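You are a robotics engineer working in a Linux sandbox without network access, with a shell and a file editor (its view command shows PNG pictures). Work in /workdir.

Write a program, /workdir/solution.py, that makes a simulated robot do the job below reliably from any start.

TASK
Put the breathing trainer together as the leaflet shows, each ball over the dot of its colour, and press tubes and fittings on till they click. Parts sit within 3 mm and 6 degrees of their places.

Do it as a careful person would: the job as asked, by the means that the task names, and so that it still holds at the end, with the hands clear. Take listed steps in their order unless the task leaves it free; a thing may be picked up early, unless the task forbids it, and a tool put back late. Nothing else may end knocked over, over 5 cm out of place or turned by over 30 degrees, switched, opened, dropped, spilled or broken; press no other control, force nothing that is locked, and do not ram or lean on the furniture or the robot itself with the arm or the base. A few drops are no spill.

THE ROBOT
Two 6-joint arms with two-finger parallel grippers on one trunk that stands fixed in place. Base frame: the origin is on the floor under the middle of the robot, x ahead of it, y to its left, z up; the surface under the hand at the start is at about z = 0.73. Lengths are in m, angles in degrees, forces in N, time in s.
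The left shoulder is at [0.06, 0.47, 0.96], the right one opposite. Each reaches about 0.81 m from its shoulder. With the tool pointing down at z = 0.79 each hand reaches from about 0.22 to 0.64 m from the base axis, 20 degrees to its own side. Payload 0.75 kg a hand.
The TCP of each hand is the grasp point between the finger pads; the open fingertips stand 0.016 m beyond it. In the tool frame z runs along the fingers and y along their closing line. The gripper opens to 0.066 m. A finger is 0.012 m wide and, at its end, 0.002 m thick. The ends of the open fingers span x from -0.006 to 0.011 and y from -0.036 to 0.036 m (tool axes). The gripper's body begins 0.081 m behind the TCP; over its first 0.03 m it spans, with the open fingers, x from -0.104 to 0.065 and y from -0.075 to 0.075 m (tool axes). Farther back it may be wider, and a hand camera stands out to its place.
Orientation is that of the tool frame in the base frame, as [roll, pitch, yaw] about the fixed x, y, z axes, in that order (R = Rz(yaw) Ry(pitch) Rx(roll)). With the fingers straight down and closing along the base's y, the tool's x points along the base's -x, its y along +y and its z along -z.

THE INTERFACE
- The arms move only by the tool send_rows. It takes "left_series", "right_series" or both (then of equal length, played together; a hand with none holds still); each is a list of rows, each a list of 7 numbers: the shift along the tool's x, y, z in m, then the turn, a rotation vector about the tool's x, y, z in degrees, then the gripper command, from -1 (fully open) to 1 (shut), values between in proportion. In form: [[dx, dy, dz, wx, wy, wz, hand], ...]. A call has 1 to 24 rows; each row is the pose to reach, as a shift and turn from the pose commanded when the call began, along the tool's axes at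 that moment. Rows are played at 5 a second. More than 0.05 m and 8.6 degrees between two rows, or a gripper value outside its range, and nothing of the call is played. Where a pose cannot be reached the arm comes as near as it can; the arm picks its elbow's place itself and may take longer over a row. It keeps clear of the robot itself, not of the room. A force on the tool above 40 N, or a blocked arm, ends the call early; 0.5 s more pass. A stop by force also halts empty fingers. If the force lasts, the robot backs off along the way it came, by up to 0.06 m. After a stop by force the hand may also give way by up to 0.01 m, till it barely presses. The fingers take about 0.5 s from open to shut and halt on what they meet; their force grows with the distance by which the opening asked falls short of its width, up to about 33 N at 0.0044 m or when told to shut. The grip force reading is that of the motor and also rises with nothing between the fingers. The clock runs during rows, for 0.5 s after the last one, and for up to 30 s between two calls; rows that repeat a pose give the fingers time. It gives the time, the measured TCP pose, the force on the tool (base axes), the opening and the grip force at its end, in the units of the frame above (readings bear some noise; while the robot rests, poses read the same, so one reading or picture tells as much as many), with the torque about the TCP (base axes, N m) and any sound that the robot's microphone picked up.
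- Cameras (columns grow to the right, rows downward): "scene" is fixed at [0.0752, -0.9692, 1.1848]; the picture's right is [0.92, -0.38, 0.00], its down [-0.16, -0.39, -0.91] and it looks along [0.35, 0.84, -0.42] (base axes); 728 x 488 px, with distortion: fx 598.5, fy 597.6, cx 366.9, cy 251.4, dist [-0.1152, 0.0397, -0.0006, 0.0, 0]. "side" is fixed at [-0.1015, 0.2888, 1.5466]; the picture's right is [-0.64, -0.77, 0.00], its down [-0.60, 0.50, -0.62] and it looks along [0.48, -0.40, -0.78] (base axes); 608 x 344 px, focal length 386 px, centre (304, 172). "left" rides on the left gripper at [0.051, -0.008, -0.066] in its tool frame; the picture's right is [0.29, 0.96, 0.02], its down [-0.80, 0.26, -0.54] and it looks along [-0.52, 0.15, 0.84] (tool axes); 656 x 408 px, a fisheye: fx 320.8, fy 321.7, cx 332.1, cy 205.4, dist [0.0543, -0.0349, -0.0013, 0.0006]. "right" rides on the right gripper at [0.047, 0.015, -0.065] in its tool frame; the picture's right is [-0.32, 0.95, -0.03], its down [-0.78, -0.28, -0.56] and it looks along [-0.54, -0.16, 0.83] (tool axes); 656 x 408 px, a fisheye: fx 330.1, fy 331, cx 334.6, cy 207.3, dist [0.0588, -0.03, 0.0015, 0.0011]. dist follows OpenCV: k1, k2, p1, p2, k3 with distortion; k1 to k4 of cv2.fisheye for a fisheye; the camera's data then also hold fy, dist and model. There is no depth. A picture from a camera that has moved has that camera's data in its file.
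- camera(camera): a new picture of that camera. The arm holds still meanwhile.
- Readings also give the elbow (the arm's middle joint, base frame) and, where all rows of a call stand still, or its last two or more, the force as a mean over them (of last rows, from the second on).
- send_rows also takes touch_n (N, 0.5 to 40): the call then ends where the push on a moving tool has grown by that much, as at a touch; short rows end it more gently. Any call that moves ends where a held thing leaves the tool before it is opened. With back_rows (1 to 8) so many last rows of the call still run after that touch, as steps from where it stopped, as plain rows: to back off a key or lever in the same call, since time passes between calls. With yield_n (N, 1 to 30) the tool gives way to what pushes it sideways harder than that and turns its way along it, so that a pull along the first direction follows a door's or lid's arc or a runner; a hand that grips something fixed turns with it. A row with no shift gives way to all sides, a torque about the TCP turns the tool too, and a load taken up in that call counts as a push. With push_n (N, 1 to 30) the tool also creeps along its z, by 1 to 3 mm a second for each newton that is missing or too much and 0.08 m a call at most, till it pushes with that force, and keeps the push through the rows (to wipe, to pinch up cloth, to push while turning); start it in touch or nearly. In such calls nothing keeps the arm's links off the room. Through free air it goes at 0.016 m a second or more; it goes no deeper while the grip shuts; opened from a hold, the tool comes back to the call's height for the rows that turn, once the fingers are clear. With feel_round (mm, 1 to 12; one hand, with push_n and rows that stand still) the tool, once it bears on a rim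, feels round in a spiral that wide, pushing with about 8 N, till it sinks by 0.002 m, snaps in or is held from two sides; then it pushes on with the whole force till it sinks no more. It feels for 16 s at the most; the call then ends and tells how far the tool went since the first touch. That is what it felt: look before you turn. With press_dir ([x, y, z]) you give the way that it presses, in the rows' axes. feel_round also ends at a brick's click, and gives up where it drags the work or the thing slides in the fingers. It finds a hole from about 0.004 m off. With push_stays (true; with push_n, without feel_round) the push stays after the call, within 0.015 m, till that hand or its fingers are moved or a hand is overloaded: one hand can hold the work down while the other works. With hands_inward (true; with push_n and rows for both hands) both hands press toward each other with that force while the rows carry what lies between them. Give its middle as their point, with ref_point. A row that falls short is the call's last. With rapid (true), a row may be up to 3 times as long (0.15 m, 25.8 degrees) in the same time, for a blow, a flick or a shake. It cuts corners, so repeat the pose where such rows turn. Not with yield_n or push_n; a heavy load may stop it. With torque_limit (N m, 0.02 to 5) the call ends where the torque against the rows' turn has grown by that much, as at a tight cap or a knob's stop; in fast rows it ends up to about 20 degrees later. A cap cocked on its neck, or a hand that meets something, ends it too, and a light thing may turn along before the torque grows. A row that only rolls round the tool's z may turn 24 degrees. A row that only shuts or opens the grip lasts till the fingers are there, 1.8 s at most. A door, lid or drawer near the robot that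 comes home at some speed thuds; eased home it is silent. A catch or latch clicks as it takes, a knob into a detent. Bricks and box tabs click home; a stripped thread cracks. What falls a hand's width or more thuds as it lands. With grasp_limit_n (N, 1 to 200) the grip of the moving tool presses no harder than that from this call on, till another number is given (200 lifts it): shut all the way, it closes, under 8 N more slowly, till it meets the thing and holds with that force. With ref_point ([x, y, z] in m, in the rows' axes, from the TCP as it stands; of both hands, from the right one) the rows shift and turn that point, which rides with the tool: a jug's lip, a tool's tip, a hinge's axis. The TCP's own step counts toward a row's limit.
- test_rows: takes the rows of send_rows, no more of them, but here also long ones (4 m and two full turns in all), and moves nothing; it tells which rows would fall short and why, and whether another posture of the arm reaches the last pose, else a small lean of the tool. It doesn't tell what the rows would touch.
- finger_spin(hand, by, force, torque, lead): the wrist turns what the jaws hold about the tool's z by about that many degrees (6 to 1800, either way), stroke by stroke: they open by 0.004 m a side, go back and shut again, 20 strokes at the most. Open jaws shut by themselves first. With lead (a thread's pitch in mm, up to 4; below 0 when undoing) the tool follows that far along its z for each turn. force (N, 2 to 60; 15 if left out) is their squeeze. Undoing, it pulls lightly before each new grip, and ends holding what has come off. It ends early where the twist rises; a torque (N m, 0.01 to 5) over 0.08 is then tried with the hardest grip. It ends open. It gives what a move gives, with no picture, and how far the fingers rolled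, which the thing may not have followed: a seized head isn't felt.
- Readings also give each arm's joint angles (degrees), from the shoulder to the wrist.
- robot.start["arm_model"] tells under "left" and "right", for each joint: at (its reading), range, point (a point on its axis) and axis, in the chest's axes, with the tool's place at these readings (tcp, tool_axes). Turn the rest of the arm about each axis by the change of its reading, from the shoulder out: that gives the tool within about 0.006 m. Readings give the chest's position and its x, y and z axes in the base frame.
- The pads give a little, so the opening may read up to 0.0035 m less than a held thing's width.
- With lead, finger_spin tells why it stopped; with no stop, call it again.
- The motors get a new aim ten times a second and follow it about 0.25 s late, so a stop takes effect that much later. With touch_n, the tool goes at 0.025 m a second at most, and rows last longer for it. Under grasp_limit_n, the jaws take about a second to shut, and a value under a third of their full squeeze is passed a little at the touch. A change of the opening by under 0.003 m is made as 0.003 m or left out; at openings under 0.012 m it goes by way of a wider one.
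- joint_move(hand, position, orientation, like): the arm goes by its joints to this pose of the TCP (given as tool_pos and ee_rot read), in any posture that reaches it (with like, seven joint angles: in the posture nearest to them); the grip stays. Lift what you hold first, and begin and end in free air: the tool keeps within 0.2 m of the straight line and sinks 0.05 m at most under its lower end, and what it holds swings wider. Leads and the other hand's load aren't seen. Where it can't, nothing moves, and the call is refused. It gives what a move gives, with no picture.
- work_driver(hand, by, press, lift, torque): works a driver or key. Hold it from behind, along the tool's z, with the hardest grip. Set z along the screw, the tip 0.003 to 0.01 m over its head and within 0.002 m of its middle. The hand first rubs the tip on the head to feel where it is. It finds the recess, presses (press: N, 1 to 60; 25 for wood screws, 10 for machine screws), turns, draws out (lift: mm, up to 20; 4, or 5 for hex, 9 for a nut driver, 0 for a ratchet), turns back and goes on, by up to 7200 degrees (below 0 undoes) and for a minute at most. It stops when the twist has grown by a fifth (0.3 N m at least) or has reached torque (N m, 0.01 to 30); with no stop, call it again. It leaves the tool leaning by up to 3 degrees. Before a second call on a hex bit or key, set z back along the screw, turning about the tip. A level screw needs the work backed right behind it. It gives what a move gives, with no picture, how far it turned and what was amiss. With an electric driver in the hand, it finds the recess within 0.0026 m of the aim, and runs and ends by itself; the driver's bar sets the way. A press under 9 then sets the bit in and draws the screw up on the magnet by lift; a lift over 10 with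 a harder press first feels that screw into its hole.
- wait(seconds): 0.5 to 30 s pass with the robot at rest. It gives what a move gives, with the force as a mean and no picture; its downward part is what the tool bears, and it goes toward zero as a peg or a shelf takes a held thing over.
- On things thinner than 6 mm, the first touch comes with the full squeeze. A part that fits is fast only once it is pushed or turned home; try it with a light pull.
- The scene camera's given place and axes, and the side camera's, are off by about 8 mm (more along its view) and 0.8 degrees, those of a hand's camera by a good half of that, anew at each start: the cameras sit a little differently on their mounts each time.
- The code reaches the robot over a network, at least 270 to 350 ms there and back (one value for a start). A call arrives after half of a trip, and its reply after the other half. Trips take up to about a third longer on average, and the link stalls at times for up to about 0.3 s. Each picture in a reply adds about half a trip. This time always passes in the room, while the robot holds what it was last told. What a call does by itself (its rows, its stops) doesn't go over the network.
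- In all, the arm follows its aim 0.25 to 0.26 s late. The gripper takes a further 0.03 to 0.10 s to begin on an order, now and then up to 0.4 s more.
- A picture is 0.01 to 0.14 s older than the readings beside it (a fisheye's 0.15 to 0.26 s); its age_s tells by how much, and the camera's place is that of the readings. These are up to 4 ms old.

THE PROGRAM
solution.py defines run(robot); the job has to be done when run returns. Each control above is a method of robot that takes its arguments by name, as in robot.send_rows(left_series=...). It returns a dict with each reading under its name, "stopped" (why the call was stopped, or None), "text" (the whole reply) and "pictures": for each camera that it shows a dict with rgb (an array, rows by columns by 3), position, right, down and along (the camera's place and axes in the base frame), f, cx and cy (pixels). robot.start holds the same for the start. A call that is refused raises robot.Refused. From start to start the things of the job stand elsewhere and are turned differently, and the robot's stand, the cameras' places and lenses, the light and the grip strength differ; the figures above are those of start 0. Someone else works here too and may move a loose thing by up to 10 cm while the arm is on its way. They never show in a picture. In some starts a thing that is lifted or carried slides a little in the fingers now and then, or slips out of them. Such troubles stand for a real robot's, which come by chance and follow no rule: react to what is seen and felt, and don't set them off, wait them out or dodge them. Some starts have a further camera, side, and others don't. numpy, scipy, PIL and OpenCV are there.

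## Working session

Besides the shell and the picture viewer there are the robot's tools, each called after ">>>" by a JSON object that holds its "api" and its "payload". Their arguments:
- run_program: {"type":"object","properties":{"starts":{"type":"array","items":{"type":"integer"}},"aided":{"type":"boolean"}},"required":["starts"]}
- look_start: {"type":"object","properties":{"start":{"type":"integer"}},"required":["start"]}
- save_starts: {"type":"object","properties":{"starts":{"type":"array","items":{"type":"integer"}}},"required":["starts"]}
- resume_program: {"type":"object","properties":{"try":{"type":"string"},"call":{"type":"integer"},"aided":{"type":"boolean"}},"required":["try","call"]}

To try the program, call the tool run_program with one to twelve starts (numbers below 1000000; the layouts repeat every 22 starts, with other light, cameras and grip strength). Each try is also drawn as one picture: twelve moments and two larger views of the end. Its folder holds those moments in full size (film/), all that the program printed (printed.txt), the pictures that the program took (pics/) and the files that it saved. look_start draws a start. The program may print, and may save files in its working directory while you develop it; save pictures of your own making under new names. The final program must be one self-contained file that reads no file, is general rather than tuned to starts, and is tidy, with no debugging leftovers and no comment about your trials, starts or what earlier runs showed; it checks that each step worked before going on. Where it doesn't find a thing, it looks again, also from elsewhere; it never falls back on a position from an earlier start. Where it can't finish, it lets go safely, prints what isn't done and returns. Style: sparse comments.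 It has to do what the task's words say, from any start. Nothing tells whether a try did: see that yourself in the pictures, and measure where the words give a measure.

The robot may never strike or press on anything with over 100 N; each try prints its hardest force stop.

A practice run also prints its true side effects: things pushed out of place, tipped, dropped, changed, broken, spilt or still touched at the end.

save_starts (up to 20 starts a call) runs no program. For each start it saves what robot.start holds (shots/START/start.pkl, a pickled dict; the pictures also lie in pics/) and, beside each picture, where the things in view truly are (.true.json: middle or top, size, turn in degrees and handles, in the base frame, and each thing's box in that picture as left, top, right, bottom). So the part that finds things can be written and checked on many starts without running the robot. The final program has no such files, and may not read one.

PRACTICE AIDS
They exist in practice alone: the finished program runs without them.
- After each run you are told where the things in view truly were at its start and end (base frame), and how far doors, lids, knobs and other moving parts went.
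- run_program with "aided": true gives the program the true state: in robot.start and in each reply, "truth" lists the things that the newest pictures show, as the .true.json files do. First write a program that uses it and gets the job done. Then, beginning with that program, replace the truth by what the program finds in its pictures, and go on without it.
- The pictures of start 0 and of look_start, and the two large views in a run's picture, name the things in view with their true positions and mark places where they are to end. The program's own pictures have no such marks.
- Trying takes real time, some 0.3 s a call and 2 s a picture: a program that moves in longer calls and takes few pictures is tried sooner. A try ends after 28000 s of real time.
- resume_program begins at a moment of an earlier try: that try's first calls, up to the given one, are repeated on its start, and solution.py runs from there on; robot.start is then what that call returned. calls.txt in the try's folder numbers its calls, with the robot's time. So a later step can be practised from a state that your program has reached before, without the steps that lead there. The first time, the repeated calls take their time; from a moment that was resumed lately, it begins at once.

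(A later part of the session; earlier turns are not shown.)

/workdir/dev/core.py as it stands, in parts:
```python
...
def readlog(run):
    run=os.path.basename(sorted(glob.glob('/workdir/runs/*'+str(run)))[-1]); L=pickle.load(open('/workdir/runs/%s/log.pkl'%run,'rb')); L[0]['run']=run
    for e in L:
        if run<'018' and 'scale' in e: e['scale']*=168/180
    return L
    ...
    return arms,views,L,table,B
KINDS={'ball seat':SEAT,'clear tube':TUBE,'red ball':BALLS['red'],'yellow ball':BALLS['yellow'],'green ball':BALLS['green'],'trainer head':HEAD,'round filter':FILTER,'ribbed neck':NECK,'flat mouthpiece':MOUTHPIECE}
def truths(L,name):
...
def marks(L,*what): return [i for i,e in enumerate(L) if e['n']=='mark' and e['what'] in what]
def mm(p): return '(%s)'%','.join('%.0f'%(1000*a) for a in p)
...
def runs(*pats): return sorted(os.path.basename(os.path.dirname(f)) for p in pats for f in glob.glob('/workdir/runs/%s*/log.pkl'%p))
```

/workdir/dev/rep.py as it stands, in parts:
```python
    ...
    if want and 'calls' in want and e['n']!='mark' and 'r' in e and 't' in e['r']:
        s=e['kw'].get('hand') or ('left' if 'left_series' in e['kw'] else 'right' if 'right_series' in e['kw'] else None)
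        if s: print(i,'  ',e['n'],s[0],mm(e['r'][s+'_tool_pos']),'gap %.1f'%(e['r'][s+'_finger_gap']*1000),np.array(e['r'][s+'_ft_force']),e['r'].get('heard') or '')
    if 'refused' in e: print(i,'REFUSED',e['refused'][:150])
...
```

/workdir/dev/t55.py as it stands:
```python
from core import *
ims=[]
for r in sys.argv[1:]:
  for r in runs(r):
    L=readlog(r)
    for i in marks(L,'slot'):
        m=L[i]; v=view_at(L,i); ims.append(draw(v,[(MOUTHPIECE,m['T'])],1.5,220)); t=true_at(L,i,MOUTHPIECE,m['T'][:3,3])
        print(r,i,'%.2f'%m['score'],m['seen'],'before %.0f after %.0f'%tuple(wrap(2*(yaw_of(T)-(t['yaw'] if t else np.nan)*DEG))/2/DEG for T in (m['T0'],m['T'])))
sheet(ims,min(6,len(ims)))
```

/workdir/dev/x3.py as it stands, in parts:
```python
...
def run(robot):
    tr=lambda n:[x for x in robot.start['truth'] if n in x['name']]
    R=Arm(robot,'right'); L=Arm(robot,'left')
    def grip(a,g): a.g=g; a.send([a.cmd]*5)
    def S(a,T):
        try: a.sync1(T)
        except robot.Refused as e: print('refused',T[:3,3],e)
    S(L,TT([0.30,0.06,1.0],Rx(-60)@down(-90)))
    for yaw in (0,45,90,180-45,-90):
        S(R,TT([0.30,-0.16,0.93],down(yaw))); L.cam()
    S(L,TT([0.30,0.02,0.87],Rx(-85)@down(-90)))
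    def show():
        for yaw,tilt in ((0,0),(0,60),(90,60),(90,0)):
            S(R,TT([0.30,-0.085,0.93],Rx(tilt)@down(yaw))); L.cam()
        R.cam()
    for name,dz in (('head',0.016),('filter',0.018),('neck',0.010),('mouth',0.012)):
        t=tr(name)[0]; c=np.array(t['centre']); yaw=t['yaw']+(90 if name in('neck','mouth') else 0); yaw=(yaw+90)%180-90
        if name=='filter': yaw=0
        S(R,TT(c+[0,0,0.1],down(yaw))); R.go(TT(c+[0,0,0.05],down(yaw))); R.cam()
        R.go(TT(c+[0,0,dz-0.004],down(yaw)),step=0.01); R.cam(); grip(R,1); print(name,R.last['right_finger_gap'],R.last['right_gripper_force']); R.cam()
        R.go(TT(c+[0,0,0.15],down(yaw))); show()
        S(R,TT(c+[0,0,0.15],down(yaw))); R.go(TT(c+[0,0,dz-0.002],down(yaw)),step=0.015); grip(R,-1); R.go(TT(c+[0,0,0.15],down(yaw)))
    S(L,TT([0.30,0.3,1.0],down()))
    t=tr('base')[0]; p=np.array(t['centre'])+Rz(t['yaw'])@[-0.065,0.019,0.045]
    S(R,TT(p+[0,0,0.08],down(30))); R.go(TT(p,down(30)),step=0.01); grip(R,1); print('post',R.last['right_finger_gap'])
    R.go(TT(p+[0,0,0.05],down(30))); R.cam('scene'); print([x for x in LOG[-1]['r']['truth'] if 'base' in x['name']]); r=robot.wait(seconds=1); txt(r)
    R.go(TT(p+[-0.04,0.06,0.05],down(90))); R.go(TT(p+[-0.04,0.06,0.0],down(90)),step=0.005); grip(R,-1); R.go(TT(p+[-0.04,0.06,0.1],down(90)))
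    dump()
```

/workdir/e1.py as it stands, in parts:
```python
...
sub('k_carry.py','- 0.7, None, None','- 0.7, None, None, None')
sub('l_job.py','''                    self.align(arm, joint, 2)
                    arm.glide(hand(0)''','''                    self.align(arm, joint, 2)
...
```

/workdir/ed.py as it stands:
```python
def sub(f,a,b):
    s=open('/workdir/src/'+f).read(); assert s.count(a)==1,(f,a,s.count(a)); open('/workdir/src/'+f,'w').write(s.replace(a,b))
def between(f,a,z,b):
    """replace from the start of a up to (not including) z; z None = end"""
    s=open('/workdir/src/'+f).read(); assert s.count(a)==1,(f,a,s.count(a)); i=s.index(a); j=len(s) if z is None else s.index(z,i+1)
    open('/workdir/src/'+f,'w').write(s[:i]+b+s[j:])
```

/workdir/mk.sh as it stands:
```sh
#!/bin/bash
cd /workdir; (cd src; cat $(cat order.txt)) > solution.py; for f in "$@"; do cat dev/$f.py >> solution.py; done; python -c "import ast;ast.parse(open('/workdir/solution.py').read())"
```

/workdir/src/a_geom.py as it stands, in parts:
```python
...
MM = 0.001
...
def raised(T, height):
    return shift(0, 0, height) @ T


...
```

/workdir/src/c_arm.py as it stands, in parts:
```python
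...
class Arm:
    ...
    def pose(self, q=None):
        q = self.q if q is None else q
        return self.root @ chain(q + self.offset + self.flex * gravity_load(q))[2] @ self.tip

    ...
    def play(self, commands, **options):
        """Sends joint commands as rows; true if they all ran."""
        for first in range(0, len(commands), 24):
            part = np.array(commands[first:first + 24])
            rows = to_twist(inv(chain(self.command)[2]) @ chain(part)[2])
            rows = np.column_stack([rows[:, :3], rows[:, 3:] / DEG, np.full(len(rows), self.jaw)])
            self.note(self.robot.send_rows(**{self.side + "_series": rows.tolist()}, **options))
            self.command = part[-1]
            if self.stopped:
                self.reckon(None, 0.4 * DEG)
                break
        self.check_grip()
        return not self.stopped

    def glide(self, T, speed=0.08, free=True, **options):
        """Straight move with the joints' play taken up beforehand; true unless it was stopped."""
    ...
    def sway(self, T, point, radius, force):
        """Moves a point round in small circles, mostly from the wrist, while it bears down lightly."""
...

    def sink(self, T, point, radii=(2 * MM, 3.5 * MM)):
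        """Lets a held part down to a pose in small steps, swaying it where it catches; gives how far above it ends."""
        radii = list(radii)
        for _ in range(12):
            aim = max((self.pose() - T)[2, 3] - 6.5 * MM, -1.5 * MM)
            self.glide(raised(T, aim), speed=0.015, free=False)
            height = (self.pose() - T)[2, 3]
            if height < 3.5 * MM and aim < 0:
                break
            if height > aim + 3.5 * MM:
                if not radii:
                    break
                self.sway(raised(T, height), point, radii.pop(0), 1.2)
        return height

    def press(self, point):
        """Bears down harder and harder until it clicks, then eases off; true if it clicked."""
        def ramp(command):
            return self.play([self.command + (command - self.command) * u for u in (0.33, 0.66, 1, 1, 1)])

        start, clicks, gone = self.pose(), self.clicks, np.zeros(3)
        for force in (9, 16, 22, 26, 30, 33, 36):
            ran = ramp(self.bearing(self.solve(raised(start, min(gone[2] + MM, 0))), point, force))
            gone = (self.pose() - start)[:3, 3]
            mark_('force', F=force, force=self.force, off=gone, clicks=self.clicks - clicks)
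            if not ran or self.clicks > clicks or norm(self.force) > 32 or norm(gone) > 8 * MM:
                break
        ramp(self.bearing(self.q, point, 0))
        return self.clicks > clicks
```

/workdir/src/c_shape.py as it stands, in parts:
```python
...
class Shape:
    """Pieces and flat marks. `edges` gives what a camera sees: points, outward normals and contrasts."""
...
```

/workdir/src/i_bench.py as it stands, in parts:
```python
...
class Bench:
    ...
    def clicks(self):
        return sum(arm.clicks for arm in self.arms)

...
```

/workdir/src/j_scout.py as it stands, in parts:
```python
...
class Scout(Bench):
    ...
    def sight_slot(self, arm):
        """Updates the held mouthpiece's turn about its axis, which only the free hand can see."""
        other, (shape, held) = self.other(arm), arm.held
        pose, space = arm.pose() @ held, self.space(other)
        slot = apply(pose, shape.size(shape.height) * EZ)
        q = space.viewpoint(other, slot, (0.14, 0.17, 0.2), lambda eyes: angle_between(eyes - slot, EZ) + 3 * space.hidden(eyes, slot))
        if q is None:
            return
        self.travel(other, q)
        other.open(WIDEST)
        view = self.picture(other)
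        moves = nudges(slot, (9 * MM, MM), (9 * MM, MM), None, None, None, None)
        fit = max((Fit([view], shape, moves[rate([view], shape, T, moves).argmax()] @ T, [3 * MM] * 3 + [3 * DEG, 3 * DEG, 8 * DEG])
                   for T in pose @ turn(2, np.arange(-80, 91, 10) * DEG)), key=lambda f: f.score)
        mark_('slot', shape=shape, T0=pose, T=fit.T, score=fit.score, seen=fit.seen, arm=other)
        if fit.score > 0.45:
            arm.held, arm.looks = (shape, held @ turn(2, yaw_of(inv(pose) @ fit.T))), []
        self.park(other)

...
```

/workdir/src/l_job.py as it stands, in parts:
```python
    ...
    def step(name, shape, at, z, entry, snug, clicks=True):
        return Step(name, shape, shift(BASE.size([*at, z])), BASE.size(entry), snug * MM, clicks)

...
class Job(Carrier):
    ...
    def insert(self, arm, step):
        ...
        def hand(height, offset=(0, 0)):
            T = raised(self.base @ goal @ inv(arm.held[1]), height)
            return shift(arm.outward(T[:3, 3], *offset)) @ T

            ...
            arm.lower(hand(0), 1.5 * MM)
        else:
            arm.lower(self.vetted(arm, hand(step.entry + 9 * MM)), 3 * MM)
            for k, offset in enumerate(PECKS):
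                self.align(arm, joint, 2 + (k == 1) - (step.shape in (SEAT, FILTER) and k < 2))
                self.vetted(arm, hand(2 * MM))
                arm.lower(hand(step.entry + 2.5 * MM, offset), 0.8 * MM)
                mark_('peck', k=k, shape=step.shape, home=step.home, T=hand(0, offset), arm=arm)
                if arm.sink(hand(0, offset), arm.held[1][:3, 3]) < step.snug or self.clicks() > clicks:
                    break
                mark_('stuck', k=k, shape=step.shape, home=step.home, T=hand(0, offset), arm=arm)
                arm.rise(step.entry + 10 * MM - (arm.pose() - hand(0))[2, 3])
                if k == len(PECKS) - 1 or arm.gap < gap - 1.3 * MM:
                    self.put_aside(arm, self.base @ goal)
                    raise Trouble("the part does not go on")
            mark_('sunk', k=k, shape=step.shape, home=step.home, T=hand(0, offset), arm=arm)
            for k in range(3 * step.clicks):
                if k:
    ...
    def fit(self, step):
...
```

```bash
cd /workdir; sed -i 's/        if fit.score > 0.45:\n            arm.held, arm.looks/X/' src/j_scout.py; cat > e_.py <<'E'
from ed import *
sub('j_scout.py','''        if fit.score > 0.45:
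            arm.held, arm.looks''','''        if fit.score > 0.5:
            arm.held, arm.looks''')
E
python e_.py; cd dev; cat > t57.py <<'E'
# final true poses relative to the base
from core import *
np.set_printoptions(precision=1)
for r in runs(*sys.argv[1:]):
    L=readlog(r); tr=[e['r']['truth'] for e in L if e.get('r',{}).get('truth')]
    tr=[t for t in tr if any(a['name'].endswith('trainer base') for a in t)][-1]
    b=[t for t in tr if t['name'].endswith('trainer base')][0]
    o=[]
    for n in ('ball seat','clear tube','trainer head','round filter','ribbed neck','flat mouthpiece'):
        o.append(n.split()[-1]+' '+','.join('%d'%min(t['tilt'],180-t['tilt']) for t in tr if t['name']==n))
    print(r,*o)
print([t for t in tr if t['name']=='flat mouthpiece'])
E
python t57.py 022 025 026
```

```text
022_start239 seat 0,0,0 tube 0,0,0 head 0 filter 0 neck 0 mouthpiece 3
022_start242 seat 0,0,0 tube 0,0,0 head 0 filter 0 neck 0 mouthpiece 0
022_start245 seat 0,0,0 tube 0,0,0 head 0 filter 0 neck 0 mouthpiece 1
022_start248 seat 0,0,0 tube 0,0,0 head 0 filter 0 neck 0 mouthpiece 2
022_start249 seat 0,0,0 tube 0,0,0 head 0 filter 0 neck 0 mouthpiece 0
022_start251 seat 0,0,0 tube 0,0,0 head 0 filter 0 neck 0 mouthpiece 1
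022_start252 seat 0,0,0 tube 0,0,0 head 0 filter 0 neck 0 mouthpiece 1
022_start253 seat 0,0,0 tube 0,0,90 head 0 filter 0 neck 90 mouthpiece 83
022_start254 seat 0,0,0 tube 0,0,0 head 0 filter 0 neck 0 mouthpiece 1
022_start255 seat 0,0,0 tube 0,0,0 head 0 filter 0 neck 0 mouthpiece 1
025_start253 seat 0,0,0 tube 0,0,0 head 0 filter 0 neck 0 mouthpiece 1
025_start256 seat 0,0,0 tube 0,0,0 head 0 filter 0 neck 90 mouthpiece 83
025_start258 seat 0,0,0 tube 0,0,0 head 0 filter 0 neck 0 mouthpiece 0
025_start259 seat 0,0,0 tube 0,0,0 head 0 filter 0 neck 0 mouthpiece 83
025_start260 seat 0,0,0 tube 0,0,0 head 0 filter 0 neck 0 mouthpiece 1
025_start262 seat 0,0,0 tube 0,0,0 head 0 filter 0 neck 90 mouthpiece 83
025_start263 seat 0,0,0 tube 0,0,0 head 0 filter 0 neck 0 mouthpiece 0
025_start265 seat 0,0,0 tube 0,0,0 head 0 filter 0 neck 0 mouthpiece 0
025_start266 seat 0,0,0 tube 0,0,0 head 0 filter 0 neck 0 mouthpiece 0
025_start268 seat 0,0,0 tube 0,0,0 head 0 filter 0 neck 0 mouthpiece 0
026_start256 seat 0,0,0 tube 0,0,0 head 0 filter 0 neck 0 mouthpiece 0
026_start259 seat 4,4,4 tube 4,4,4 head 4 filter 4 neck 4 mouthpiece 83
026_start261 seat 0,0,0 tube 0,0,0 head 0 filter 0 neck 0 mouthpiece 0
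026_start262 seat 0,0,0 tube 0,0,0 head 0 filter 0 neck 0 mouthpiece 5
026_start264 seat 0,0,0 tube 0,0,0 head 0 filter 0 neck 0 mouthpiece 0
026_start267 seat 0,0,0 tube 0,0,0 head 0 filter 0 neck 0 mouthpiece 2
026_start269 seat 0,0,0 tube 0,0,0 head 0 filter 0 neck 0 mouthpiece 0
026_start270 seat 0,0,0 tube 0,0,0 head 0 filter 0 neck 0 mouthpiece 2
026_start272 seat 0,0,0 tube 0,0,0 head 0 filter 0 neck 0 mouthpiece 4
026_start279 seat 0,0,0 tube 0,0,0 head 0 filter 0 neck 0 mouthpiece 0
[{'name': 'flat mouthpiece', 'centre': [0.333, -0.093, 0.855], 'size': [0.028, 0.02, 0.045], 'yaw': -152.0, 'tilt': 0, 'foot_top_z': [0.832, 0.877]}]
```

```bash
cd /workdir/dev; cat > t58.py <<'E'
from core import *
np.set_printoptions(precision=1)
for r in sys.argv[1:]:
    L=readlog(r); k=[i for i in marks(L,'peck') if L[i]['shape']=='MOUTHPIECE'][-1]; m=L[k]; Shape.scale=m['scale']
    print(r,'hand z',m['pose'][:3,2],'y',m['pose'][:3,1],'tip in part',inv(m['held'])[:3,3]*1000)
    for i in range(k-1,k+30):
        e=L[i]
        if e['n']=='mark': 
            if e['what'] in('sunk','let'): print('  ',e['what'])
            continue
        if e['n']!='send_rows': continue
        tr={t['name']:t for t in e['r']['truth']}; a,b=tr.get('flat mouthpiece'),tr.get('ribbed neck')
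        if a and b: print('  ',i,len(e['kw']['right_series']),mm(np.subtract(a['centre'],b['centre'])),'t',a['tilt'],b['tilt'],'hand',np.array(e['r']['right_tool_pos'])*1000,'gap %.1f'%(1000*e['r']['right_finger_gap']),np.array(e['r']['right_ft_force']),e['r'].get('heard') or '')
E
python t58.py 026_start262 026_start272 022_start239 026_start267
```

```text
026_start262 hand z [-0.3  0.9 -0.3] y [ 0.9  0.4 -0. ] tip in part [ 0.3 -3.6  8.6]
   858 3 (0,-1,57) t 1 0 hand [302.6 -95.8 848.5] gap 19.7 [1.4 0.3 1.4] 
   860 5 (1,0,52) t 0 0 hand [303.6 -94.5 844.2] gap 19.7 [-2.6 -2.3  3. ] 
   861 5 (1,0,52) t 1 0 hand [303.8 -93.8 843.1] gap 19.7 [-0.4 -1.9  8.8] 
   862 23 (0,0,50) t 2 0 hand [302.8 -94.5 841.6] gap 19.7 [-0.5  0.2  3.5] 
   863 5 (0,0,50) t 1 0 hand [303.1 -94.5 841.1] gap 19.7 [-1.9 -2.2  9.7] 
   864 23 (0,2,49) t 4 0 hand [302.7 -94.2 839.7] gap 19.5 [-0.2  2.1  2.1] 
   865 4 (0,2,49) t 4 0 hand [302.8 -94.3 839.5] gap 19.5 [-1.5  1.1  8.1] 
   sunk
   867 5 (0,2,49) t 4 0 hand [302.8 -94.2 839.5] gap 19.5 [-0.8  0.8  8. ] 
   869 5 (-1,2,48) t 4 0 hand [302.5 -93.9 838.8] gap 19.5 [-0.1 -0.4 14.9] 
   871 5 (-1,2,46) t 5 0 hand [302.6 -94.4 835.8] gap 19.3 [ 0.5  1.7 13.4] 
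   873 5 (-1,2,45) t 5 0 hand [302.7 -94.6 834.2] gap 19.1 [ 1.6  2.5 15.6] snap
   875 5 (0,2,45) t 4 0 hand [302.6 -94.6 834.4] gap 19.1 [-0.9 -1.   3. ] 
   let
   877 3 (0,2,45) t 5 0 hand [302.4 -94.7 833.7] gap 39.3 [-0.6 -1.3  1.2] 
   878 10 (0,2,45) t 5 0 hand [304.1 -93.9 906.3] gap 39.3 [ 0.8 -0.1 -2. ] 
   881 3 (0,2,45) t 5 0 hand [353.1 -64.7 986. ] gap 65.9 [-4.9 -4.7 -2.4] 
026_start272 hand z [ 0.7  0.4 -0.6] y [-0.5  0.9 -0. ] tip in part [-4.5 -0.4 31.7]
   891 3 (0,0,58) t 1 0 hand [ 271.5 -147.2  891.1] gap 11.7 [ 0.4  3.2 -2.5] 
   893 5 (1,0,53) t 1 0 hand [ 272.7 -146.9  886. ] gap 11.7 [-0.9 -0.3  2.8] 
   894 5 (2,1,52) t 3 0 hand [ 274.1 -145.7  885.5] gap 11.7 [-0.5 -1.1  9.5] 
   895 23 (0,0,51) t 1 0 hand [ 272.6 -148.   884.6] gap 11.7 [0.5 0.6 2.8] 
   896 5 (1,2,50) t 4 0 hand [ 274.2 -146.1  883.4] gap 11.7 [-0.5 -1.7  9.2] 
   897 23 (0,1,49) t 3 0 hand [ 272.5 -146.6  883.1] gap 11.3 [-0.1  0.2  2.9] 
   898 5 (1,2,49) t 5 0 hand [ 273.7 -146.   882.7] gap 11.3 [-0.5 -2.2  9.8] 
   sunk
   900 5 (1,2,49) t 5 0 hand [ 273.5 -146.   882.7] gap 11.3 [-2.1 -2.4  7.9] 
   902 5 (1,2,49) t 5 0 hand [ 273.7 -145.7  882.3] gap 11.3 [-0.4 -3.1 14.6] 
   904 5 (1,2,48) t 6 0 hand [ 273.6 -145.9  881.5] gap 11.3 [ 0.9 -3.1 18. ] 
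   906 5 (0,2,45) t 4 0 hand [ 272.9 -146.2  878.4] gap 11.3 [-1.  -1.8 16.9] snap
   908 5 (0,1,45) t 4 0 hand [ 272.8 -145.9  878.5] gap 11.3 [-1.6 -3.1  3.7] 
   let
   910 3 (0,2,45) t 4 0 hand [ 272.7 -145.4  878.8] gap 39.4 [0.1 1.3 0.8] 
   911 10 (0,2,45) t 4 0 hand [ 272.2 -145.2  948.3] gap 39.4 [ 0.1  0.5 -2.8] 
022_start239 hand z [-0.4  0.9  0.2] y [-0.9 -0.5  0. ] tip in part [-0.1 -3.3 33.5]
   834 3 (-2,0,57) t 0 0 hand [ 327.5 -123.3  881.3] gap 26.1 [-2.3 -1.4  2.7] 
   836 5 (-2,-1,54) t 0 0 hand [ 327.4 -123.6  878.2] gap 26.1 [-2.5 -1.1  5. ] 
   837 23 (0,0,53) t 0 0 hand [ 328.4 -123.   877.4] gap 26.1 [0.2 0.  3.5] 
   838 5 (0,0,51) t 0 0 hand [ 328.4 -122.8  875.2] gap 26.1 [-2.8 -2.2  8.2] 
   839 23 (0,1,50) t 3 0 hand [ 327.1 -122.6  874.5] gap 26.1 [-0.5 -0.3  4.1] 
   840 5 (0,1,50) t 3 0 hand [ 327.1 -122.6  873.7] gap 26.1 [-5.5 -3.8 12.3] 
   sunk
   842 5 (0,1,50) t 3 0 hand [ 327.  -122.5  873.6] gap 26.1 [-0.4 -1.2  9. ] 
   844 5 (0,1,49) t 3 0 hand [ 326.8 -122.7  872.8] gap 26.1 [-1.  -0.4 14.8] 
   846 5 (0,1,45) t 3 0 hand [ 326.6 -122.6  869.1] gap 26.1 [ 0.5  0.2 16.2] snap
   848 5 (0,1,45) t 3 0 hand [ 326.4 -122.8  869.4] gap 26.1 [ 0.3 -0.4  1.9] 
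   let
   850 3 (0,1,45) t 3 0 hand [ 326.2 -122.9  868.8] gap 40.0 [-0.7 -0.9  1.8] 
   851 9 (0,1,45) t 3 0 hand [ 326.6 -122.9  939.1] gap 40.0 [ 3.1  1.2 -3.8] Traceback (most recent call last):
  File "/workdir/dev/t58.py", line 7, in <module>
    e=L[i]
      ~^^^
IndexError: list index out of range
```

```bash
cd /workdir; cat > e_.py <<'E'
from ed import *
between('c_arm.py','    def sink(','    def press(','''    def sink(self, T, point, enough=0.0, radii=(2 * MM, 3.5 * MM)):
        """Lets a held part down to a pose in small steps, swaying it where it catches; gives how far above it ends."""
        def height():
            return (self.pose() - T)[2, 3]

        radii = list(radii)
        for _ in range(12):
            aim = max(height() - 6.5 * MM, -1.5 * MM)
            self.glide(raised(T, aim), speed=0.015, free=False)
            if height() < 3.5 * MM and aim < 0:
                break
            if height() > aim + 3.5 * MM:
                if not radii:
                    break
                self.sway(raised(T, height()), point, radii.pop(0), 1.2)
                if height() < enough:
                    break
        return height()

''')
sub('l_job.py','''                if arm.sink(hand(0, offset), arm.held[1][:3, 3]) < step.snug or self.clicks() > clicks:
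''','''                left = arm.sink(hand(0, offset), arm.held[1][:3, 3], step.snug * step.clicks)
                if left < step.snug or self.clicks() > clicks:
''')
E
python e_.py; ./mk.sh log; python dev/lint.py | tail -3
```

```text
unused globals {'LABEL', '_time', 'DOT', '_'}
unused attrs {'__getattr__', 'truth'}
unknown attrs {'grip', 'thing', 'CORNERS', 'snug', '_replace', 'home', 'entry', 'cost', 'STEPS', 'name', 'shape'}
```

>>> {"api": "run_program", "payload": {"starts": [271,273,274,275,276,277,278,280,284,294], "aided": true}}

```text
start 271: the program ran to its end; ended at 1114 s after 673 calls; force stops 0; side effects: none; picture: runs/028_start271/film.png
truly, at the start (base frame, m): breathing trainer base middle [0.384, -0.198, 0.79], turned 115.0 degrees; ball seat middle [0.474, 0.108, 0.748], turned -124.0 degrees; red ball middle [0.307, 0.152, 0.749], turned -163.0 degrees; ball seat middle [0.543, 0.074, 0.748], turned -174.0 degrees; yellow ball middle [0.437, -0.004, 0.749], turned 124.0 degrees; ball seat middle [0.402, -0.044, 0.748], turned -48.0 degrees; green ball middle [0.304, 0.081, 0.749], turned 85.0 degrees; clear tube middle [0.589, -0.023, 0.748], turned 131.0 degrees; clear tube middle [0.451, 0.046, 0.754], turned -73.0 degrees; clear tube middle [0.489, -0.046, 0.787], turned -123.0 degrees; trainer head middle [0.41, -0.511, 0.749], turned -151.0 degrees; round filter middle [0.256, -0.4, 0.756], turned 138.0 degrees; ribbed neck middle [0.239, -0.327, 0.748], turned 0.0 degrees; flat mouthpiece middle [0.276, -0.344, 0.746], turned -34.0 degrees; white tube board middle [0.415, 0.038, 0.738], turned -102.0 degrees; grey fittings board middle [0.365, -0.418, 0.737], turned -90.0 degrees
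truly, at the end (base frame, m): breathing trainer base middle [0.343, -0.158, 0.79], turned 30.0 degrees; ball seat middle [0.351, -0.13, 0.76], turned -93.0 degrees; red ball middle [0.31, -0.154, 0.781], turned -49.0 degrees; ball seat middle [0.391, -0.107, 0.76], turned 126.0 degrees; yellow ball middle [0.351, -0.13, 0.781], turned 122.0 degrees; ball seat middle [0.31, -0.154, 0.76], turned 146.0 degrees; green ball middle [0.391, -0.107, 0.781], turned -94.0 degrees; clear tube middle [0.391, -0.107, 0.799], turned -175.0 degrees; clear tube middle [0.351, -0.13, 0.799], turned 55.0 degrees; clear tube middle [0.311, -0.154, 0.799], turned -152.0 degrees; trainer head middle [0.333, -0.141, 0.854], turned 31.0 degrees; round filter middle [0.305, -0.213, 0.776], turned 121.0 degrees; ribbed neck middle [0.305, -0.213, 0.819], turned -86.0 degrees; flat mouthpiece middle [0.305, -0.213, 0.867], turned -151.0 degrees; grey fittings board middle [0.365, -0.418, 0.737], turned -90.0 degrees; felt filter middle [0.51, -0.706, 0.747], turned -70.0 degrees
The trainer is put together.

start 273: the program ran to its end; ended at 996 s after 581 calls; force stops 0; side effects: none; picture: runs/028_start273/film.png
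truly, at the start (base frame, m): breathing trainer base middle [0.401, -0.032, 0.793], turned 35.0 degrees; ball seat middle [0.391, 0.252, 0.751], turned 44.0 degrees; red ball middle [0.303, 0.302, 0.746], turned -158.0 degrees; ball seat middle [0.361, 0.288, 0.749], turned -140.0 degrees; yellow ball middle [0.414, 0.181, 0.752], turned -113.0 degrees; ball seat middle [0.384, 0.151, 0.751], turned -117.0 degrees; green ball middle [0.432, 0.153, 0.752], turned -162.0 degrees; clear tube middle [0.472, 0.246, 0.757], turned -37.0 degrees; clear tube middle [0.553, 0.253, 0.757], turned -18.0 degrees; clear tube middle [0.536, 0.131, 0.757], turned 66.0 degrees; trainer head middle [0.409, -0.302, 0.752], turned 76.0 degrees; round filter middle [0.315, -0.182, 0.759], turned 68.0 degrees; ribbed neck middle [0.27, -0.302, 0.752], turned -12.0 degrees; flat mouthpiece middle [0.262, -0.225, 0.749], turned -163.0 degrees; white tube board middle [0.421, 0.176, 0.741], turned -93.0 degrees; muslin cloth middle [0.565, 0.402, 0.757], its own corners [[0.586, 0.409, 0.735], [0.544, 0.293, 0.735], [0.632, 0.348, 0.735], [0.573, 0.527, 0.735]], 25% lying open
truly, at the end (base frame, m): breathing trainer base middle [0.402, -0.033, 0.793], turned 36.0 degrees; ball seat middle [0.443, 0.02, 0.763], turned -129.0 degrees; red ball middle [0.369, -0.032, 0.784], turned 104.0 degrees; ball seat middle [0.369, -0.032, 0.763], turned 34.0 degrees; yellow ball middle [0.406, -0.006, 0.784], turned 94.0 degrees; ball seat middle [0.406, -0.006, 0.763], turned 7.0 degrees; green ball middle [0.443, 0.02, 0.784], turned -36.0 degrees; clear tube middle [0.369, -0.032, 0.802], turned 55.0 degrees; clear tube middle [0.406, -0.006, 0.802], turned 76.0 degrees; clear tube middle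 [0.443, 0.02, 0.802], turned 100.0 degrees; trainer head middle [0.39, -0.017, 0.855], turned 36.0 degrees; round filter middle [0.37, -0.09, 0.779], turned 89.0 degrees; ribbed neck middle [0.37, -0.09, 0.821], turned 98.0 degrees; flat mouthpiece middle [0.37, -0.09, 0.867], turned -144.0 degrees; filter cap middle [0.473, -0.571, 0.753], turned -104.0 degrees; felt filter middle [0.488, -0.509, 0.751], turned -104.0 degrees
The trainer is put together.

start 274: the program ran to its end; ended at 995 s after 591 calls; force stops 0; side effects: none; picture: runs/028_start274/film.png
truly, at the start (base frame, m): breathing trainer base middle [0.505, -0.009, 0.791], turned -176.0 degrees; ball seat middle [0.52, 0.256, 0.75], turned -94.0 degrees; red ball middle [0.4, 0.154, 0.751], turned 138.0 degrees; ball seat middle [0.343, 0.272, 0.75], turned -17.0 degrees; yellow ball middle [0.478, 0.217, 0.751], turned 108.0 degrees; ball seat middle [0.466, 0.109, 0.75], turned 119.0 degrees; green ball middle [0.426, 0.203, 0.751], turned -141.0 degrees; clear tube middle [0.566, 0.284, 0.756], turned -162.0 degrees; clear tube middle [0.411, 0.293, 0.756], turned -165.0 degrees; clear tube middle [0.575, 0.147, 0.756], turned 173.0 degrees; trainer head middle [0.472, -0.312, 0.751], turned -32.0 degrees; round filter middle [0.311, -0.3, 0.758], turned -166.0 degrees; ribbed neck middle [0.427, -0.354, 0.75], turned -126.0 degrees; flat mouthpiece middle [0.325, -0.391, 0.748], turned 29.0 degrees; white tube board middle [0.455, 0.202, 0.74], turned -89.0 degrees; grey fittings board middle [0.419, -0.3, 0.739], turned -80.0 degrees
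truly, at the end (base frame, m): breathing trainer base middle [0.363, -0.012, 0.791], turned 70.0 degrees; ball seat middle [0.351, 0.013, 0.761], turned -130.0 degrees; red ball middle [0.336, -0.029, 0.782], turned 103.0 degrees; ball seat middle [0.336, -0.029, 0.761], turned 157.0 degrees; yellow ball middle [0.351, 0.013, 0.782], turned -165.0 degrees; ball seat middle [0.367, 0.056, 0.761], turned -38.0 degrees; green ball middle [0.367, 0.056, 0.782], turned -137.0 degrees; clear tube middle [0.351, 0.013, 0.8], turned 52.0 degrees; clear tube middle [0.335, -0.029, 0.8], turned 43.0 degrees; clear tube middle [0.367, 0.056, 0.8], turned 28.0 degrees; trainer head middle [0.344, -0.005, 0.853], turned 69.0 degrees; round filter middle [0.368, -0.077, 0.777], turned -126.0 degrees; ribbed neck middle [0.368, -0.077, 0.819], turned -9.0 degrees; flat mouthpiece middle [0.368, -0.077, 0.865], turned 70.0 degrees; filter cap middle [0.583, -0.509, 0.752], turned -96.0 degrees; knurled air nozzle middle [0.576, -0.574, 0.753], turned -96.0 degrees
The trainer is put together.

start 275: the program ran to its end; ended at 1103 s after 649 calls; force stops 0; side effects: none; picture: runs/028_start275/film.png
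truly, at the start (base frame, m): breathing trainer base middle [0.503, -0.129, 0.791], turned 104.0 degrees; ball seat middle [0.428, 0.201, 0.745], turned 16.0 degrees; red ball middle [0.507, 0.137, 0.751], turned -12.0 degrees; ball seat middle [0.412, 0.065, 0.75], turned 146.0 degrees; yellow ball middle [0.35, -0.01, 0.751], turned -131.0 degrees; ball seat middle [0.442, 0.005, 0.75], turned -34.0 degrees; green ball middle [0.303, 0.14, 0.746], turned -156.0 degrees; clear tube middle [0.632, 0.096, 0.75], turned 133.0 degrees; clear tube middle [0.474, 0.082, 0.756], turned 129.0 degrees; clear tube middle [0.645, 0.036, 0.75], turned 162.0 degrees; trainer head middle [0.531, -0.418, 0.751], turned -79.0 degrees; round filter middle [0.435, -0.281, 0.752], turned 88.0 degrees; ribbed neck middle [0.431, -0.426, 0.751], turned 89.0 degrees; flat mouthpiece middle [0.524, -0.281, 0.749], turned 70.0 degrees; grey fittings board middle [0.498, -0.386, 0.74], turned -69.0 degrees; white tube board middle [0.452, 0.083, 0.741], turned -86.0 degrees
truly, at the end (base frame, m): breathing trainer base middle [0.412, -0.113, 0.791], turned 31.0 degrees; ball seat middle [0.457, -0.064, 0.762], turned 92.0 degrees; red ball middle [0.381, -0.109, 0.782], turned 117.0 degrees; ball seat middle [0.419, -0.087, 0.762], turned -110.0 degrees; yellow ball middle [0.419, -0.087, 0.782], turned -163.0 degrees; ball seat middle [0.381, -0.109, 0.762], turned 100.0 degrees; green ball middle [0.457, -0.064, 0.782], turned 158.0 degrees; clear tube middle [0.419, -0.086, 0.799], turned 148.0 degrees; clear tube middle [0.381, -0.109, 0.799], turned 5.0 degrees; clear tube middle [0.457, -0.064, 0.799], turned -144.0 degrees; trainer head middle [0.402, -0.096, 0.851], turned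 31.0 degrees; round filter middle [0.377, -0.165, 0.777], turned 118.0 degrees; ribbed neck middle [0.377, -0.165, 0.818], turned -149.0 degrees; flat mouthpiece middle [0.377, -0.165, 0.863], turned -149.0 degrees; grey fittings board middle [0.498, -0.386, 0.74], turned -69.0 degrees; knurled air nozzle middle [0.591, -0.619, 0.755], turned -121.0 degrees
The trainer is put together.

start 276: the program ran to its end; ended at 1040 s after 626 calls; force stops 0; side effects: none; picture: runs/028_start276/film.png
truly, at the start (base frame, m): breathing trainer base middle [0.36, -0.169, 0.781], turned -102.0 degrees; ball seat middle [0.315, 0.183, 0.734], turned 63.0 degrees; red ball middle [0.241, -0.055, 0.741], turned -60.0 degrees; ball seat middle [0.384, 0.064, 0.74], turned -51.0 degrees; yellow ball middle [0.468, 0.112, 0.741], turned 170.0 degrees; ball seat middle [0.364, -0.018, 0.74], turned 38.0 degrees; green ball middle [0.371, 0.163, 0.735], turned -124.0 degrees; clear tube middle [0.328, 0.079, 0.746], turned -16.0 degrees; clear tube middle [0.441, 0.032, 0.778], turned 148.0 degrees; clear tube middle [0.552, 0.098, 0.74], turned -96.0 degrees; trainer head middle [0.413, -0.436, 0.741], turned 108.0 degrees; round filter middle [0.279, -0.426, 0.748], turned 37.0 degrees; ribbed neck middle [0.337, -0.449, 0.741], turned 163.0 degrees; flat mouthpiece middle [0.217, -0.411, 0.736], turned -62.0 degrees; grey fittings board middle [0.358, -0.418, 0.73], turned -99.0 degrees; white tube board middle [0.354, 0.036, 0.731], turned -92.0 degrees
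truly, at the end (base frame, m): breathing trainer base middle [0.32, -0.153, 0.781], turned 20.0 degrees; ball seat middle [0.373, -0.113, 0.752], turned 141.0 degrees; red ball middle [0.289, -0.144, 0.772], turned -174.0 degrees; ball seat middle [0.331, -0.129, 0.752], turned 149.0 degrees; yellow ball middle [0.331, -0.129, 0.772], turned -115.0 degrees; ball seat middle [0.289, -0.144, 0.752], turned 101.0 degrees; green ball middle [0.373, -0.113, 0.772], turned -77.0 degrees; clear tube middle [0.29, -0.143, 0.79], turned -40.0 degrees; clear tube middle [0.332, -0.128, 0.79], turned 123.0 degrees; clear tube middle [0.374, -0.113, 0.79], turned 74.0 degrees; trainer head middle [0.313, -0.135, 0.842], turned 20.0 degrees; round filter middle [0.274, -0.198, 0.768], turned -78.0 degrees; ribbed neck middle [0.274, -0.198, 0.809], turned -8.0 degrees; flat mouthpiece middle [0.275, -0.198, 0.854], turned -160.0 degrees; filter cap middle [0.484, -0.637, 0.742], turned -129.0 degrees; felt filter middle [0.524, -0.588, 0.74], turned -129.0 degrees
The trainer is put together.

start 277: the program ran to its end; ended at 953 s after 580 calls; force stops 0; side effects: none; picture: runs/028_start277/film.png
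truly, at the start (base frame, m): breathing trainer base middle [0.439, -0.139, 0.783], turned 179.0 degrees; ball seat middle [0.553, 0.115, 0.744], turned 67.0 degrees; red ball middle [0.391, 0.118, 0.745], turned -146.0 degrees; ball seat middle [0.32, 0.19, 0.744], turned 96.0 degrees; yellow ball middle [0.545, 0.172, 0.745], turned -171.0 degrees; ball seat middle [0.385, 0.036, 0.744], turned -150.0 degrees; green ball middle [0.333, 0.077, 0.745], turned 46.0 degrees; clear tube middle [0.406, 0.204, 0.749], turned -65.0 degrees; clear tube middle [0.445, 0.119, 0.749], turned 25.0 degrees; clear tube middle [0.49, -0.068, 0.744], turned 68.0 degrees; trainer head middle [0.445, -0.466, 0.744], turned 51.0 degrees; round filter middle [0.237, -0.282, 0.748], turned 173.0 degrees; ribbed neck middle [0.334, -0.341, 0.744], turned -114.0 degrees; flat mouthpiece middle [0.376, -0.306, 0.742], turned 87.0 degrees; grey fittings board middle [0.374, -0.372, 0.734], turned -92.0 degrees; white tube board middle [0.43, 0.11, 0.734], turned -96.0 degrees
truly, at the end (base frame, m): breathing trainer base middle [0.341, -0.074, 0.783], turned 42.0 degrees; ball seat middle [0.374, -0.019, 0.755], turned 80.0 degrees; red ball middle [0.31, -0.077, 0.775], turned -100.0 degrees; ball seat middle [0.342, -0.048, 0.755], turned -162.0 degrees; yellow ball middle [0.342, -0.048, 0.775], turned -2.0 degrees; ball seat middle [0.31, -0.077, 0.755], turned -18.0 degrees; green ball middle [0.374, -0.019, 0.775], turned 118.0 degrees; clear tube middle [0.31, -0.076, 0.792], turned 46.0 degrees; clear tube middle [0.342, -0.048, 0.792], turned 93.0 degrees; clear tube middle [0.374, -0.019, 0.792], turned 159.0 degrees; trainer head middle [0.328, -0.06, 0.843], turned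 41.0 degrees; round filter middle [0.316, -0.131, 0.77], turned 95.0 degrees; ribbed neck middle [0.316, -0.131, 0.81], turned -17.0 degrees; flat mouthpiece middle [0.316, -0.13, 0.854], turned -141.0 degrees; felt filter middle [0.425, -0.64, 0.745], turned -79.0 degrees; jet cone middle [0.489, -0.628, 0.754], turned -79.0 degrees
The trainer is put together.

start 278: the program ran to its end; ended at 1135 s after 675 calls; force stops 0; side effects: none; picture: runs/028_start278/film.png
truly, at the start (base frame, m): breathing trainer base middle [0.448, -0.027, 0.779], turned -85.0 degrees; ball seat middle [0.408, 0.247, 0.739], turned -129.0 degrees; red ball middle [0.284, 0.218, 0.734], turned 121.0 degrees; ball seat middle [0.443, 0.23, 0.739], turned -54.0 degrees; yellow ball middle [0.3, -0.001, 0.734], turned 179.0 degrees; ball seat middle [0.455, 0.092, 0.733], turned -57.0 degrees; green ball middle [0.309, 0.293, 0.74], turned -53.0 degrees; clear tube middle [0.45, 0.303, 0.744], turned -139.0 degrees; clear tube middle [0.528, 0.245, 0.745], turned 80.0 degrees; clear tube middle [0.542, 0.136, 0.745], turned 161.0 degrees; trainer head middle [0.465, -0.239, 0.74], turned -42.0 degrees; round filter middle [0.339, -0.352, 0.747], turned -94.0 degrees; ribbed neck middle [0.318, -0.214, 0.739], turned -63.0 degrees; flat mouthpiece middle [0.283, -0.144, 0.731], turned 121.0 degrees; white tube board middle [0.431, 0.211, 0.729], turned -90.0 degrees; grey fittings board middle [0.416, -0.266, 0.729], turned -85.0 degrees
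truly, at the end (base frame, m): breathing trainer base middle [0.372, -0.042, 0.779], turned 41.0 degrees; ball seat middle [0.408, 0.013, 0.75], turned -74.0 degrees; red ball middle [0.341, -0.044, 0.771], turned 110.0 degrees; ball seat middle [0.374, -0.015, 0.75], turned 60.0 degrees; yellow ball middle [0.374, -0.015, 0.771], turned -42.0 degrees; ball seat middle [0.341, -0.044, 0.75], turned -153.0 degrees; green ball middle [0.408, 0.013, 0.771], turned 133.0 degrees; clear tube middle [0.341, -0.044, 0.788], turned 112.0 degrees; clear tube middle [0.374, -0.015, 0.788], turned 95.0 degrees; clear tube middle [0.408, 0.014, 0.788], turned 60.0 degrees; trainer head middle [0.36, -0.028, 0.84], turned 41.0 degrees; round filter middle [0.346, -0.1, 0.766], turned -129.0 degrees; ribbed neck middle [0.346, -0.1, 0.807], turned -37.0 degrees; flat mouthpiece middle [0.346, -0.1, 0.852], turned -140.0 degrees; filter cap middle [0.559, -0.534, 0.743], turned -97.0 degrees; knurled air nozzle middle [0.55, -0.603, 0.744], turned -97.0 degrees
The trainer is put together.

start 280: the program ran to its end; ended at 990 s after 579 calls; force stops 0; side effects: none; picture: runs/028_start280/film.png
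truly, at the start (base frame, m): breathing trainer base middle [0.406, 0.023, 0.794], turned -170.0 degrees; ball seat middle [0.39, 0.23, 0.754], turned -144.0 degrees; red ball middle [0.498, 0.34, 0.754], turned -35.0 degrees; ball seat middle [0.287, 0.317, 0.752], turned 106.0 degrees; yellow ball middle [0.295, 0.133, 0.749], turned -174.0 degrees; ball seat middle [0.481, 0.138, 0.748], turned -70.0 degrees; green ball middle [0.281, 0.235, 0.749], turned 169.0 degrees; clear tube middle [0.386, 0.302, 0.759], turned -119.0 degrees; clear tube middle [0.554, 0.264, 0.759], turned -152.0 degrees; clear tube middle [0.577, 0.157, 0.754], turned -40.0 degrees; trainer head middle [0.526, -0.201, 0.754], turned -87.0 degrees; round filter middle [0.468, -0.187, 0.761], turned 2.0 degrees; ribbed neck middle [0.453, -0.329, 0.753], turned -17.0 degrees; flat mouthpiece middle [0.457, -0.263, 0.752], turned 31.0 degrees; white tube board middle [0.431, 0.247, 0.744], turned -84.0 degrees; grey fittings board middle [0.479, -0.218, 0.743], turned -75.0 degrees
truly, at the end (base frame, m): breathing trainer base middle [0.371, -0.013, 0.794], turned 60.0 degrees; ball seat middle [0.364, 0.013, 0.765], turned -168.0 degrees; red ball middle [0.341, -0.024, 0.785], turned -78.0 degrees; ball seat middle [0.386, 0.051, 0.765], turned -129.0 degrees; yellow ball middle [0.364, 0.013, 0.785], turned 44.0 degrees; ball seat middle [0.341, -0.024, 0.765], turned -11.0 degrees; green ball middle [0.386, 0.051, 0.785], turned -29.0 degrees; clear tube middle [0.364, 0.013, 0.803], turned 33.0 degrees; clear tube middle [0.341, -0.025, 0.803], turned 79.0 degrees; clear tube middle [0.386, 0.052, 0.803], turned 105.0 degrees; trainer head middle [0.354, -0.003, 0.855], turned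 59.0 degrees; round filter middle [0.365, -0.076, 0.781], turned -86.0 degrees; ribbed neck middle [0.365, -0.076, 0.822], turned -35.0 degrees; flat mouthpiece middle [0.365, -0.076, 0.867], turned -120.0 degrees; muslin cloth middle [0.539, 0.492, 0.759], its own corners [[0.559, 0.502, 0.738], [0.535, 0.381, 0.738], [0.613, 0.448, 0.738], [0.528, 0.617, 0.738]], 25% lying open; filter cap middle [0.655, -0.514, 0.756], turned -86.0 degrees
The trainer is put together.

start 284: the program ran to its end; ended at 1031 s after 615 calls; force stops 0; side effects: none; picture: runs/028_start284/film.png
truly, at the start (base frame, m): breathing trainer base middle [0.486, -0.052, 0.783], turned -127.0 degrees; ball seat middle [0.266, 0.306, 0.738], turned -131.0 degrees; red ball middle [0.303, 0.2, 0.744], turned 53.0 degrees; ball seat middle [0.36, 0.192, 0.743], turned -156.0 degrees; yellow ball middle [0.326, 0.153, 0.744], turned 149.0 degrees; ball seat middle [0.469, 0.109, 0.743], turned -124.0 degrees; green ball middle [0.331, 0.301, 0.739], turned 125.0 degrees; clear tube middle [0.523, 0.244, 0.749], turned -179.0 degrees; clear tube middle [0.389, 0.298, 0.747], turned 37.0 degrees; clear tube middle [0.589, 0.254, 0.743], turned -122.0 degrees; trainer head middle [0.481, -0.279, 0.744], turned 91.0 degrees; round filter middle [0.322, -0.389, 0.751], turned -104.0 degrees; ribbed neck middle [0.316, -0.334, 0.744], turned 102.0 degrees; flat mouthpiece middle [0.271, -0.254, 0.736], turned -174.0 degrees; white tube board middle [0.414, 0.188, 0.734], turned -86.0 degrees; grey fittings board middle [0.425, -0.302, 0.733], turned -77.0 degrees
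truly, at the end (base frame, m): breathing trainer base middle [0.345, -0.024, 0.783], turned 21.0 degrees; ball seat middle [0.396, 0.016, 0.755], turned -68.0 degrees; red ball middle [0.315, -0.015, 0.774], turned -52.0 degrees; ball seat middle [0.315, -0.015, 0.755], turned -16.0 degrees; yellow ball middle [0.356, 0.001, 0.774], turned 40.0 degrees; ball seat middle [0.356, 0.001, 0.755], turned -60.0 degrees; green ball middle [0.396, 0.016, 0.774], turned -101.0 degrees; clear tube middle [0.355, 0.001, 0.792], turned 71.0 degrees; clear tube middle [0.315, -0.015, 0.792], turned 40.0 degrees; clear tube middle [0.396, 0.016, 0.792], turned 66.0 degrees; trainer head middle [0.338, -0.006, 0.843], turned 22.0 degrees; round filter middle [0.302, -0.069, 0.77], turned 112.0 degrees; ribbed neck middle [0.302, -0.069, 0.81], turned -13.0 degrees; flat mouthpiece middle [0.302, -0.069, 0.854], turned -159.0 degrees; muslin cloth middle [0.536, 0.441, 0.749], its own corners [[0.557, 0.451, 0.728], [0.528, 0.33, 0.728], [0.609, 0.394, 0.728], [0.531, 0.567, 0.728]], 25% lying open; filter cap middle [0.578, -0.524, 0.748], turned -87.0 degrees
The trainer is put together.

start 294: the program ran to its end; ended at 926 s after 590 calls; force stops 0; side effects: none; picture: runs/028_start294/film.png
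truly, at the start (base frame, m): breathing trainer base middle [0.375, -0.128, 0.785], turned 131.0 degrees; ball seat middle [0.257, 0.166, 0.739], turned -123.0 degrees; red ball middle [0.423, 0.181, 0.746], turned 79.0 degrees; ball seat middle [0.351, 0.196, 0.745], turned -47.0 degrees; yellow ball middle [0.304, 0.007, 0.74], turned -149.0 degrees; ball seat middle [0.396, 0.037, 0.745], turned 88.0 degrees; green ball middle [0.407, 0.228, 0.74], turned 151.0 degrees; clear tube middle [0.521, 0.236, 0.746], turned 74.0 degrees; clear tube middle [0.431, 0.111, 0.751], turned 158.0 degrees; clear tube middle [0.476, 0.044, 0.782], turned 26.0 degrees; trainer head middle [0.406, -0.353, 0.746], turned 83.0 degrees; round filter middle [0.315, -0.268, 0.753], turned -124.0 degrees; ribbed neck middle [0.33, -0.355, 0.746], turned -111.0 degrees; flat mouthpiece middle [0.251, -0.404, 0.746], turned 84.0 degrees; white tube board middle [0.399, 0.117, 0.736], turned -97.0 degrees; breathing trainer leaflet middle [0.626, -0.183, 0.862], turned -100.0 degrees
truly, at the end (base frame, m): breathing trainer base middle [0.32, -0.081, 0.785], turned 31.0 degrees; ball seat middle [0.29, -0.078, 0.757], turned -81.0 degrees; red ball middle [0.29, -0.078, 0.776], turned 66.0 degrees; ball seat middle [0.326, -0.056, 0.757], turned -167.0 degrees; yellow ball middle [0.326, -0.056, 0.776], turned 50.0 degrees; ball seat middle [0.364, -0.033, 0.757], turned 0.0 degrees; green ball middle [0.364, -0.033, 0.776], turned 40.0 degrees; clear tube middle [0.364, -0.033, 0.794], turned -153.0 degrees; clear tube middle [0.327, -0.056, 0.794], turned 56.0 degrees; clear tube middle [0.289, -0.078, 0.794], turned -34.0 degrees; trainer head middle [0.31, -0.065, 0.845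], turned 30.0 degrees; round filter middle [0.285, -0.133, 0.772], turned -111.0 degrees; ribbed neck middle [0.285, -0.133, 0.812], turned -40.0 degrees; flat mouthpiece middle [0.285, -0.133, 0.857], turned -149.0 degrees; filter cap middle [0.482, -0.622, 0.748], turned -111.0 degrees; felt filter middle [0.504, -0.563, 0.745], turned -111.0 degrees
The trainer is put together.
```

```bash
cd /workdir/dev; cp -r ../src ../src_old10; for s in 271 273 274 275 276 277 278 280 284 294; do echo "== $s"; python rep.py 028_start$s stuck,aside | grep -v 'as much as was asked' | cut -c1-160 | head -30; done; python t57.py 028 | cut -c1-80 | head -10; python t55.py 028
```

```text
== 271
430 aside 1.6
572 attempt yellow ball 1 something is in the way of the fingers ['fetch', 'pick']
== 273
768 aside 1.7
== 274
95 note the part is no longer there
475 REFUSED it found no way there; nothing moved
== 275
366 aside 1.4
462 aside 1.4
== 276
831 aside 2.0
== 277
== 278
141 attempt seat for the red ball 1 the part is no longer there ['fetch', 'pick', 'sight_part']
380 stuck 0 TUBE [-0.5 -2.  20.9] lean 72
877 aside 1.9
== 280
== 284
804 aside 1.7
== 294
028_start271 seat 0,0,0 tube 0,0,0 head 0 filter 0 neck 0 mouthpiece 0
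028_start273 seat 0,0,0 tube 0,0,0 head 0 filter 0 neck 0 mouthpiece 1
028_start274 seat 0,0,0 tube 0,0,0 head 0 filter 0 neck 0 mouthpiece 0
028_start275 seat 0,0,0 tube 0,0,0 head 0 filter 0 neck 0 mouthpiece 1
028_start276 seat 0,0,0 tube 0,0,0 head 0 filter 0 neck 0 mouthpiece 1
028_start277 seat 0,0,0 tube 0,0,0 head 0 filter 0 neck 0 mouthpiece 3
028_start278 seat 0,0,0 tube 0,0,0 head 0 filter 0 neck 0 mouthpiece 1
028_start280 seat 0,0,0 tube 0,0,0 head 0 filter 0 neck 0 mouthpiece 1
028_start284 seat 0,0,0 tube 0,0,0 head 0 filter 0 neck 0 mouthpiece 0
028_start294 seat 0,0,0 tube 0,0,0 head 0 filter 0 neck 0 mouthpiece 1
028_start271 917 0.78 87.0 before 0 after 1
028_start273 805 0.83 88.0 before -2 after -1
028_start274 820 0.72 83.0 before -0 after -1
028_start275 890 0.79 90.0 before 0 after 2
028_start276 868 0.73 89.0 before -0 after -1
028_start277 804 0.73 82.0 before 1 after -0
028_start278 917 0.81 88.0 before -0 after -1
028_start280 807 0.76 82.0 before 0 after 0
028_start284 840 0.79 88.0 before 0 after -0
028_start294 813 0.80 82.0 before -22 after 2
028_start294 825 0.76 90.0 before -1 after 2
```

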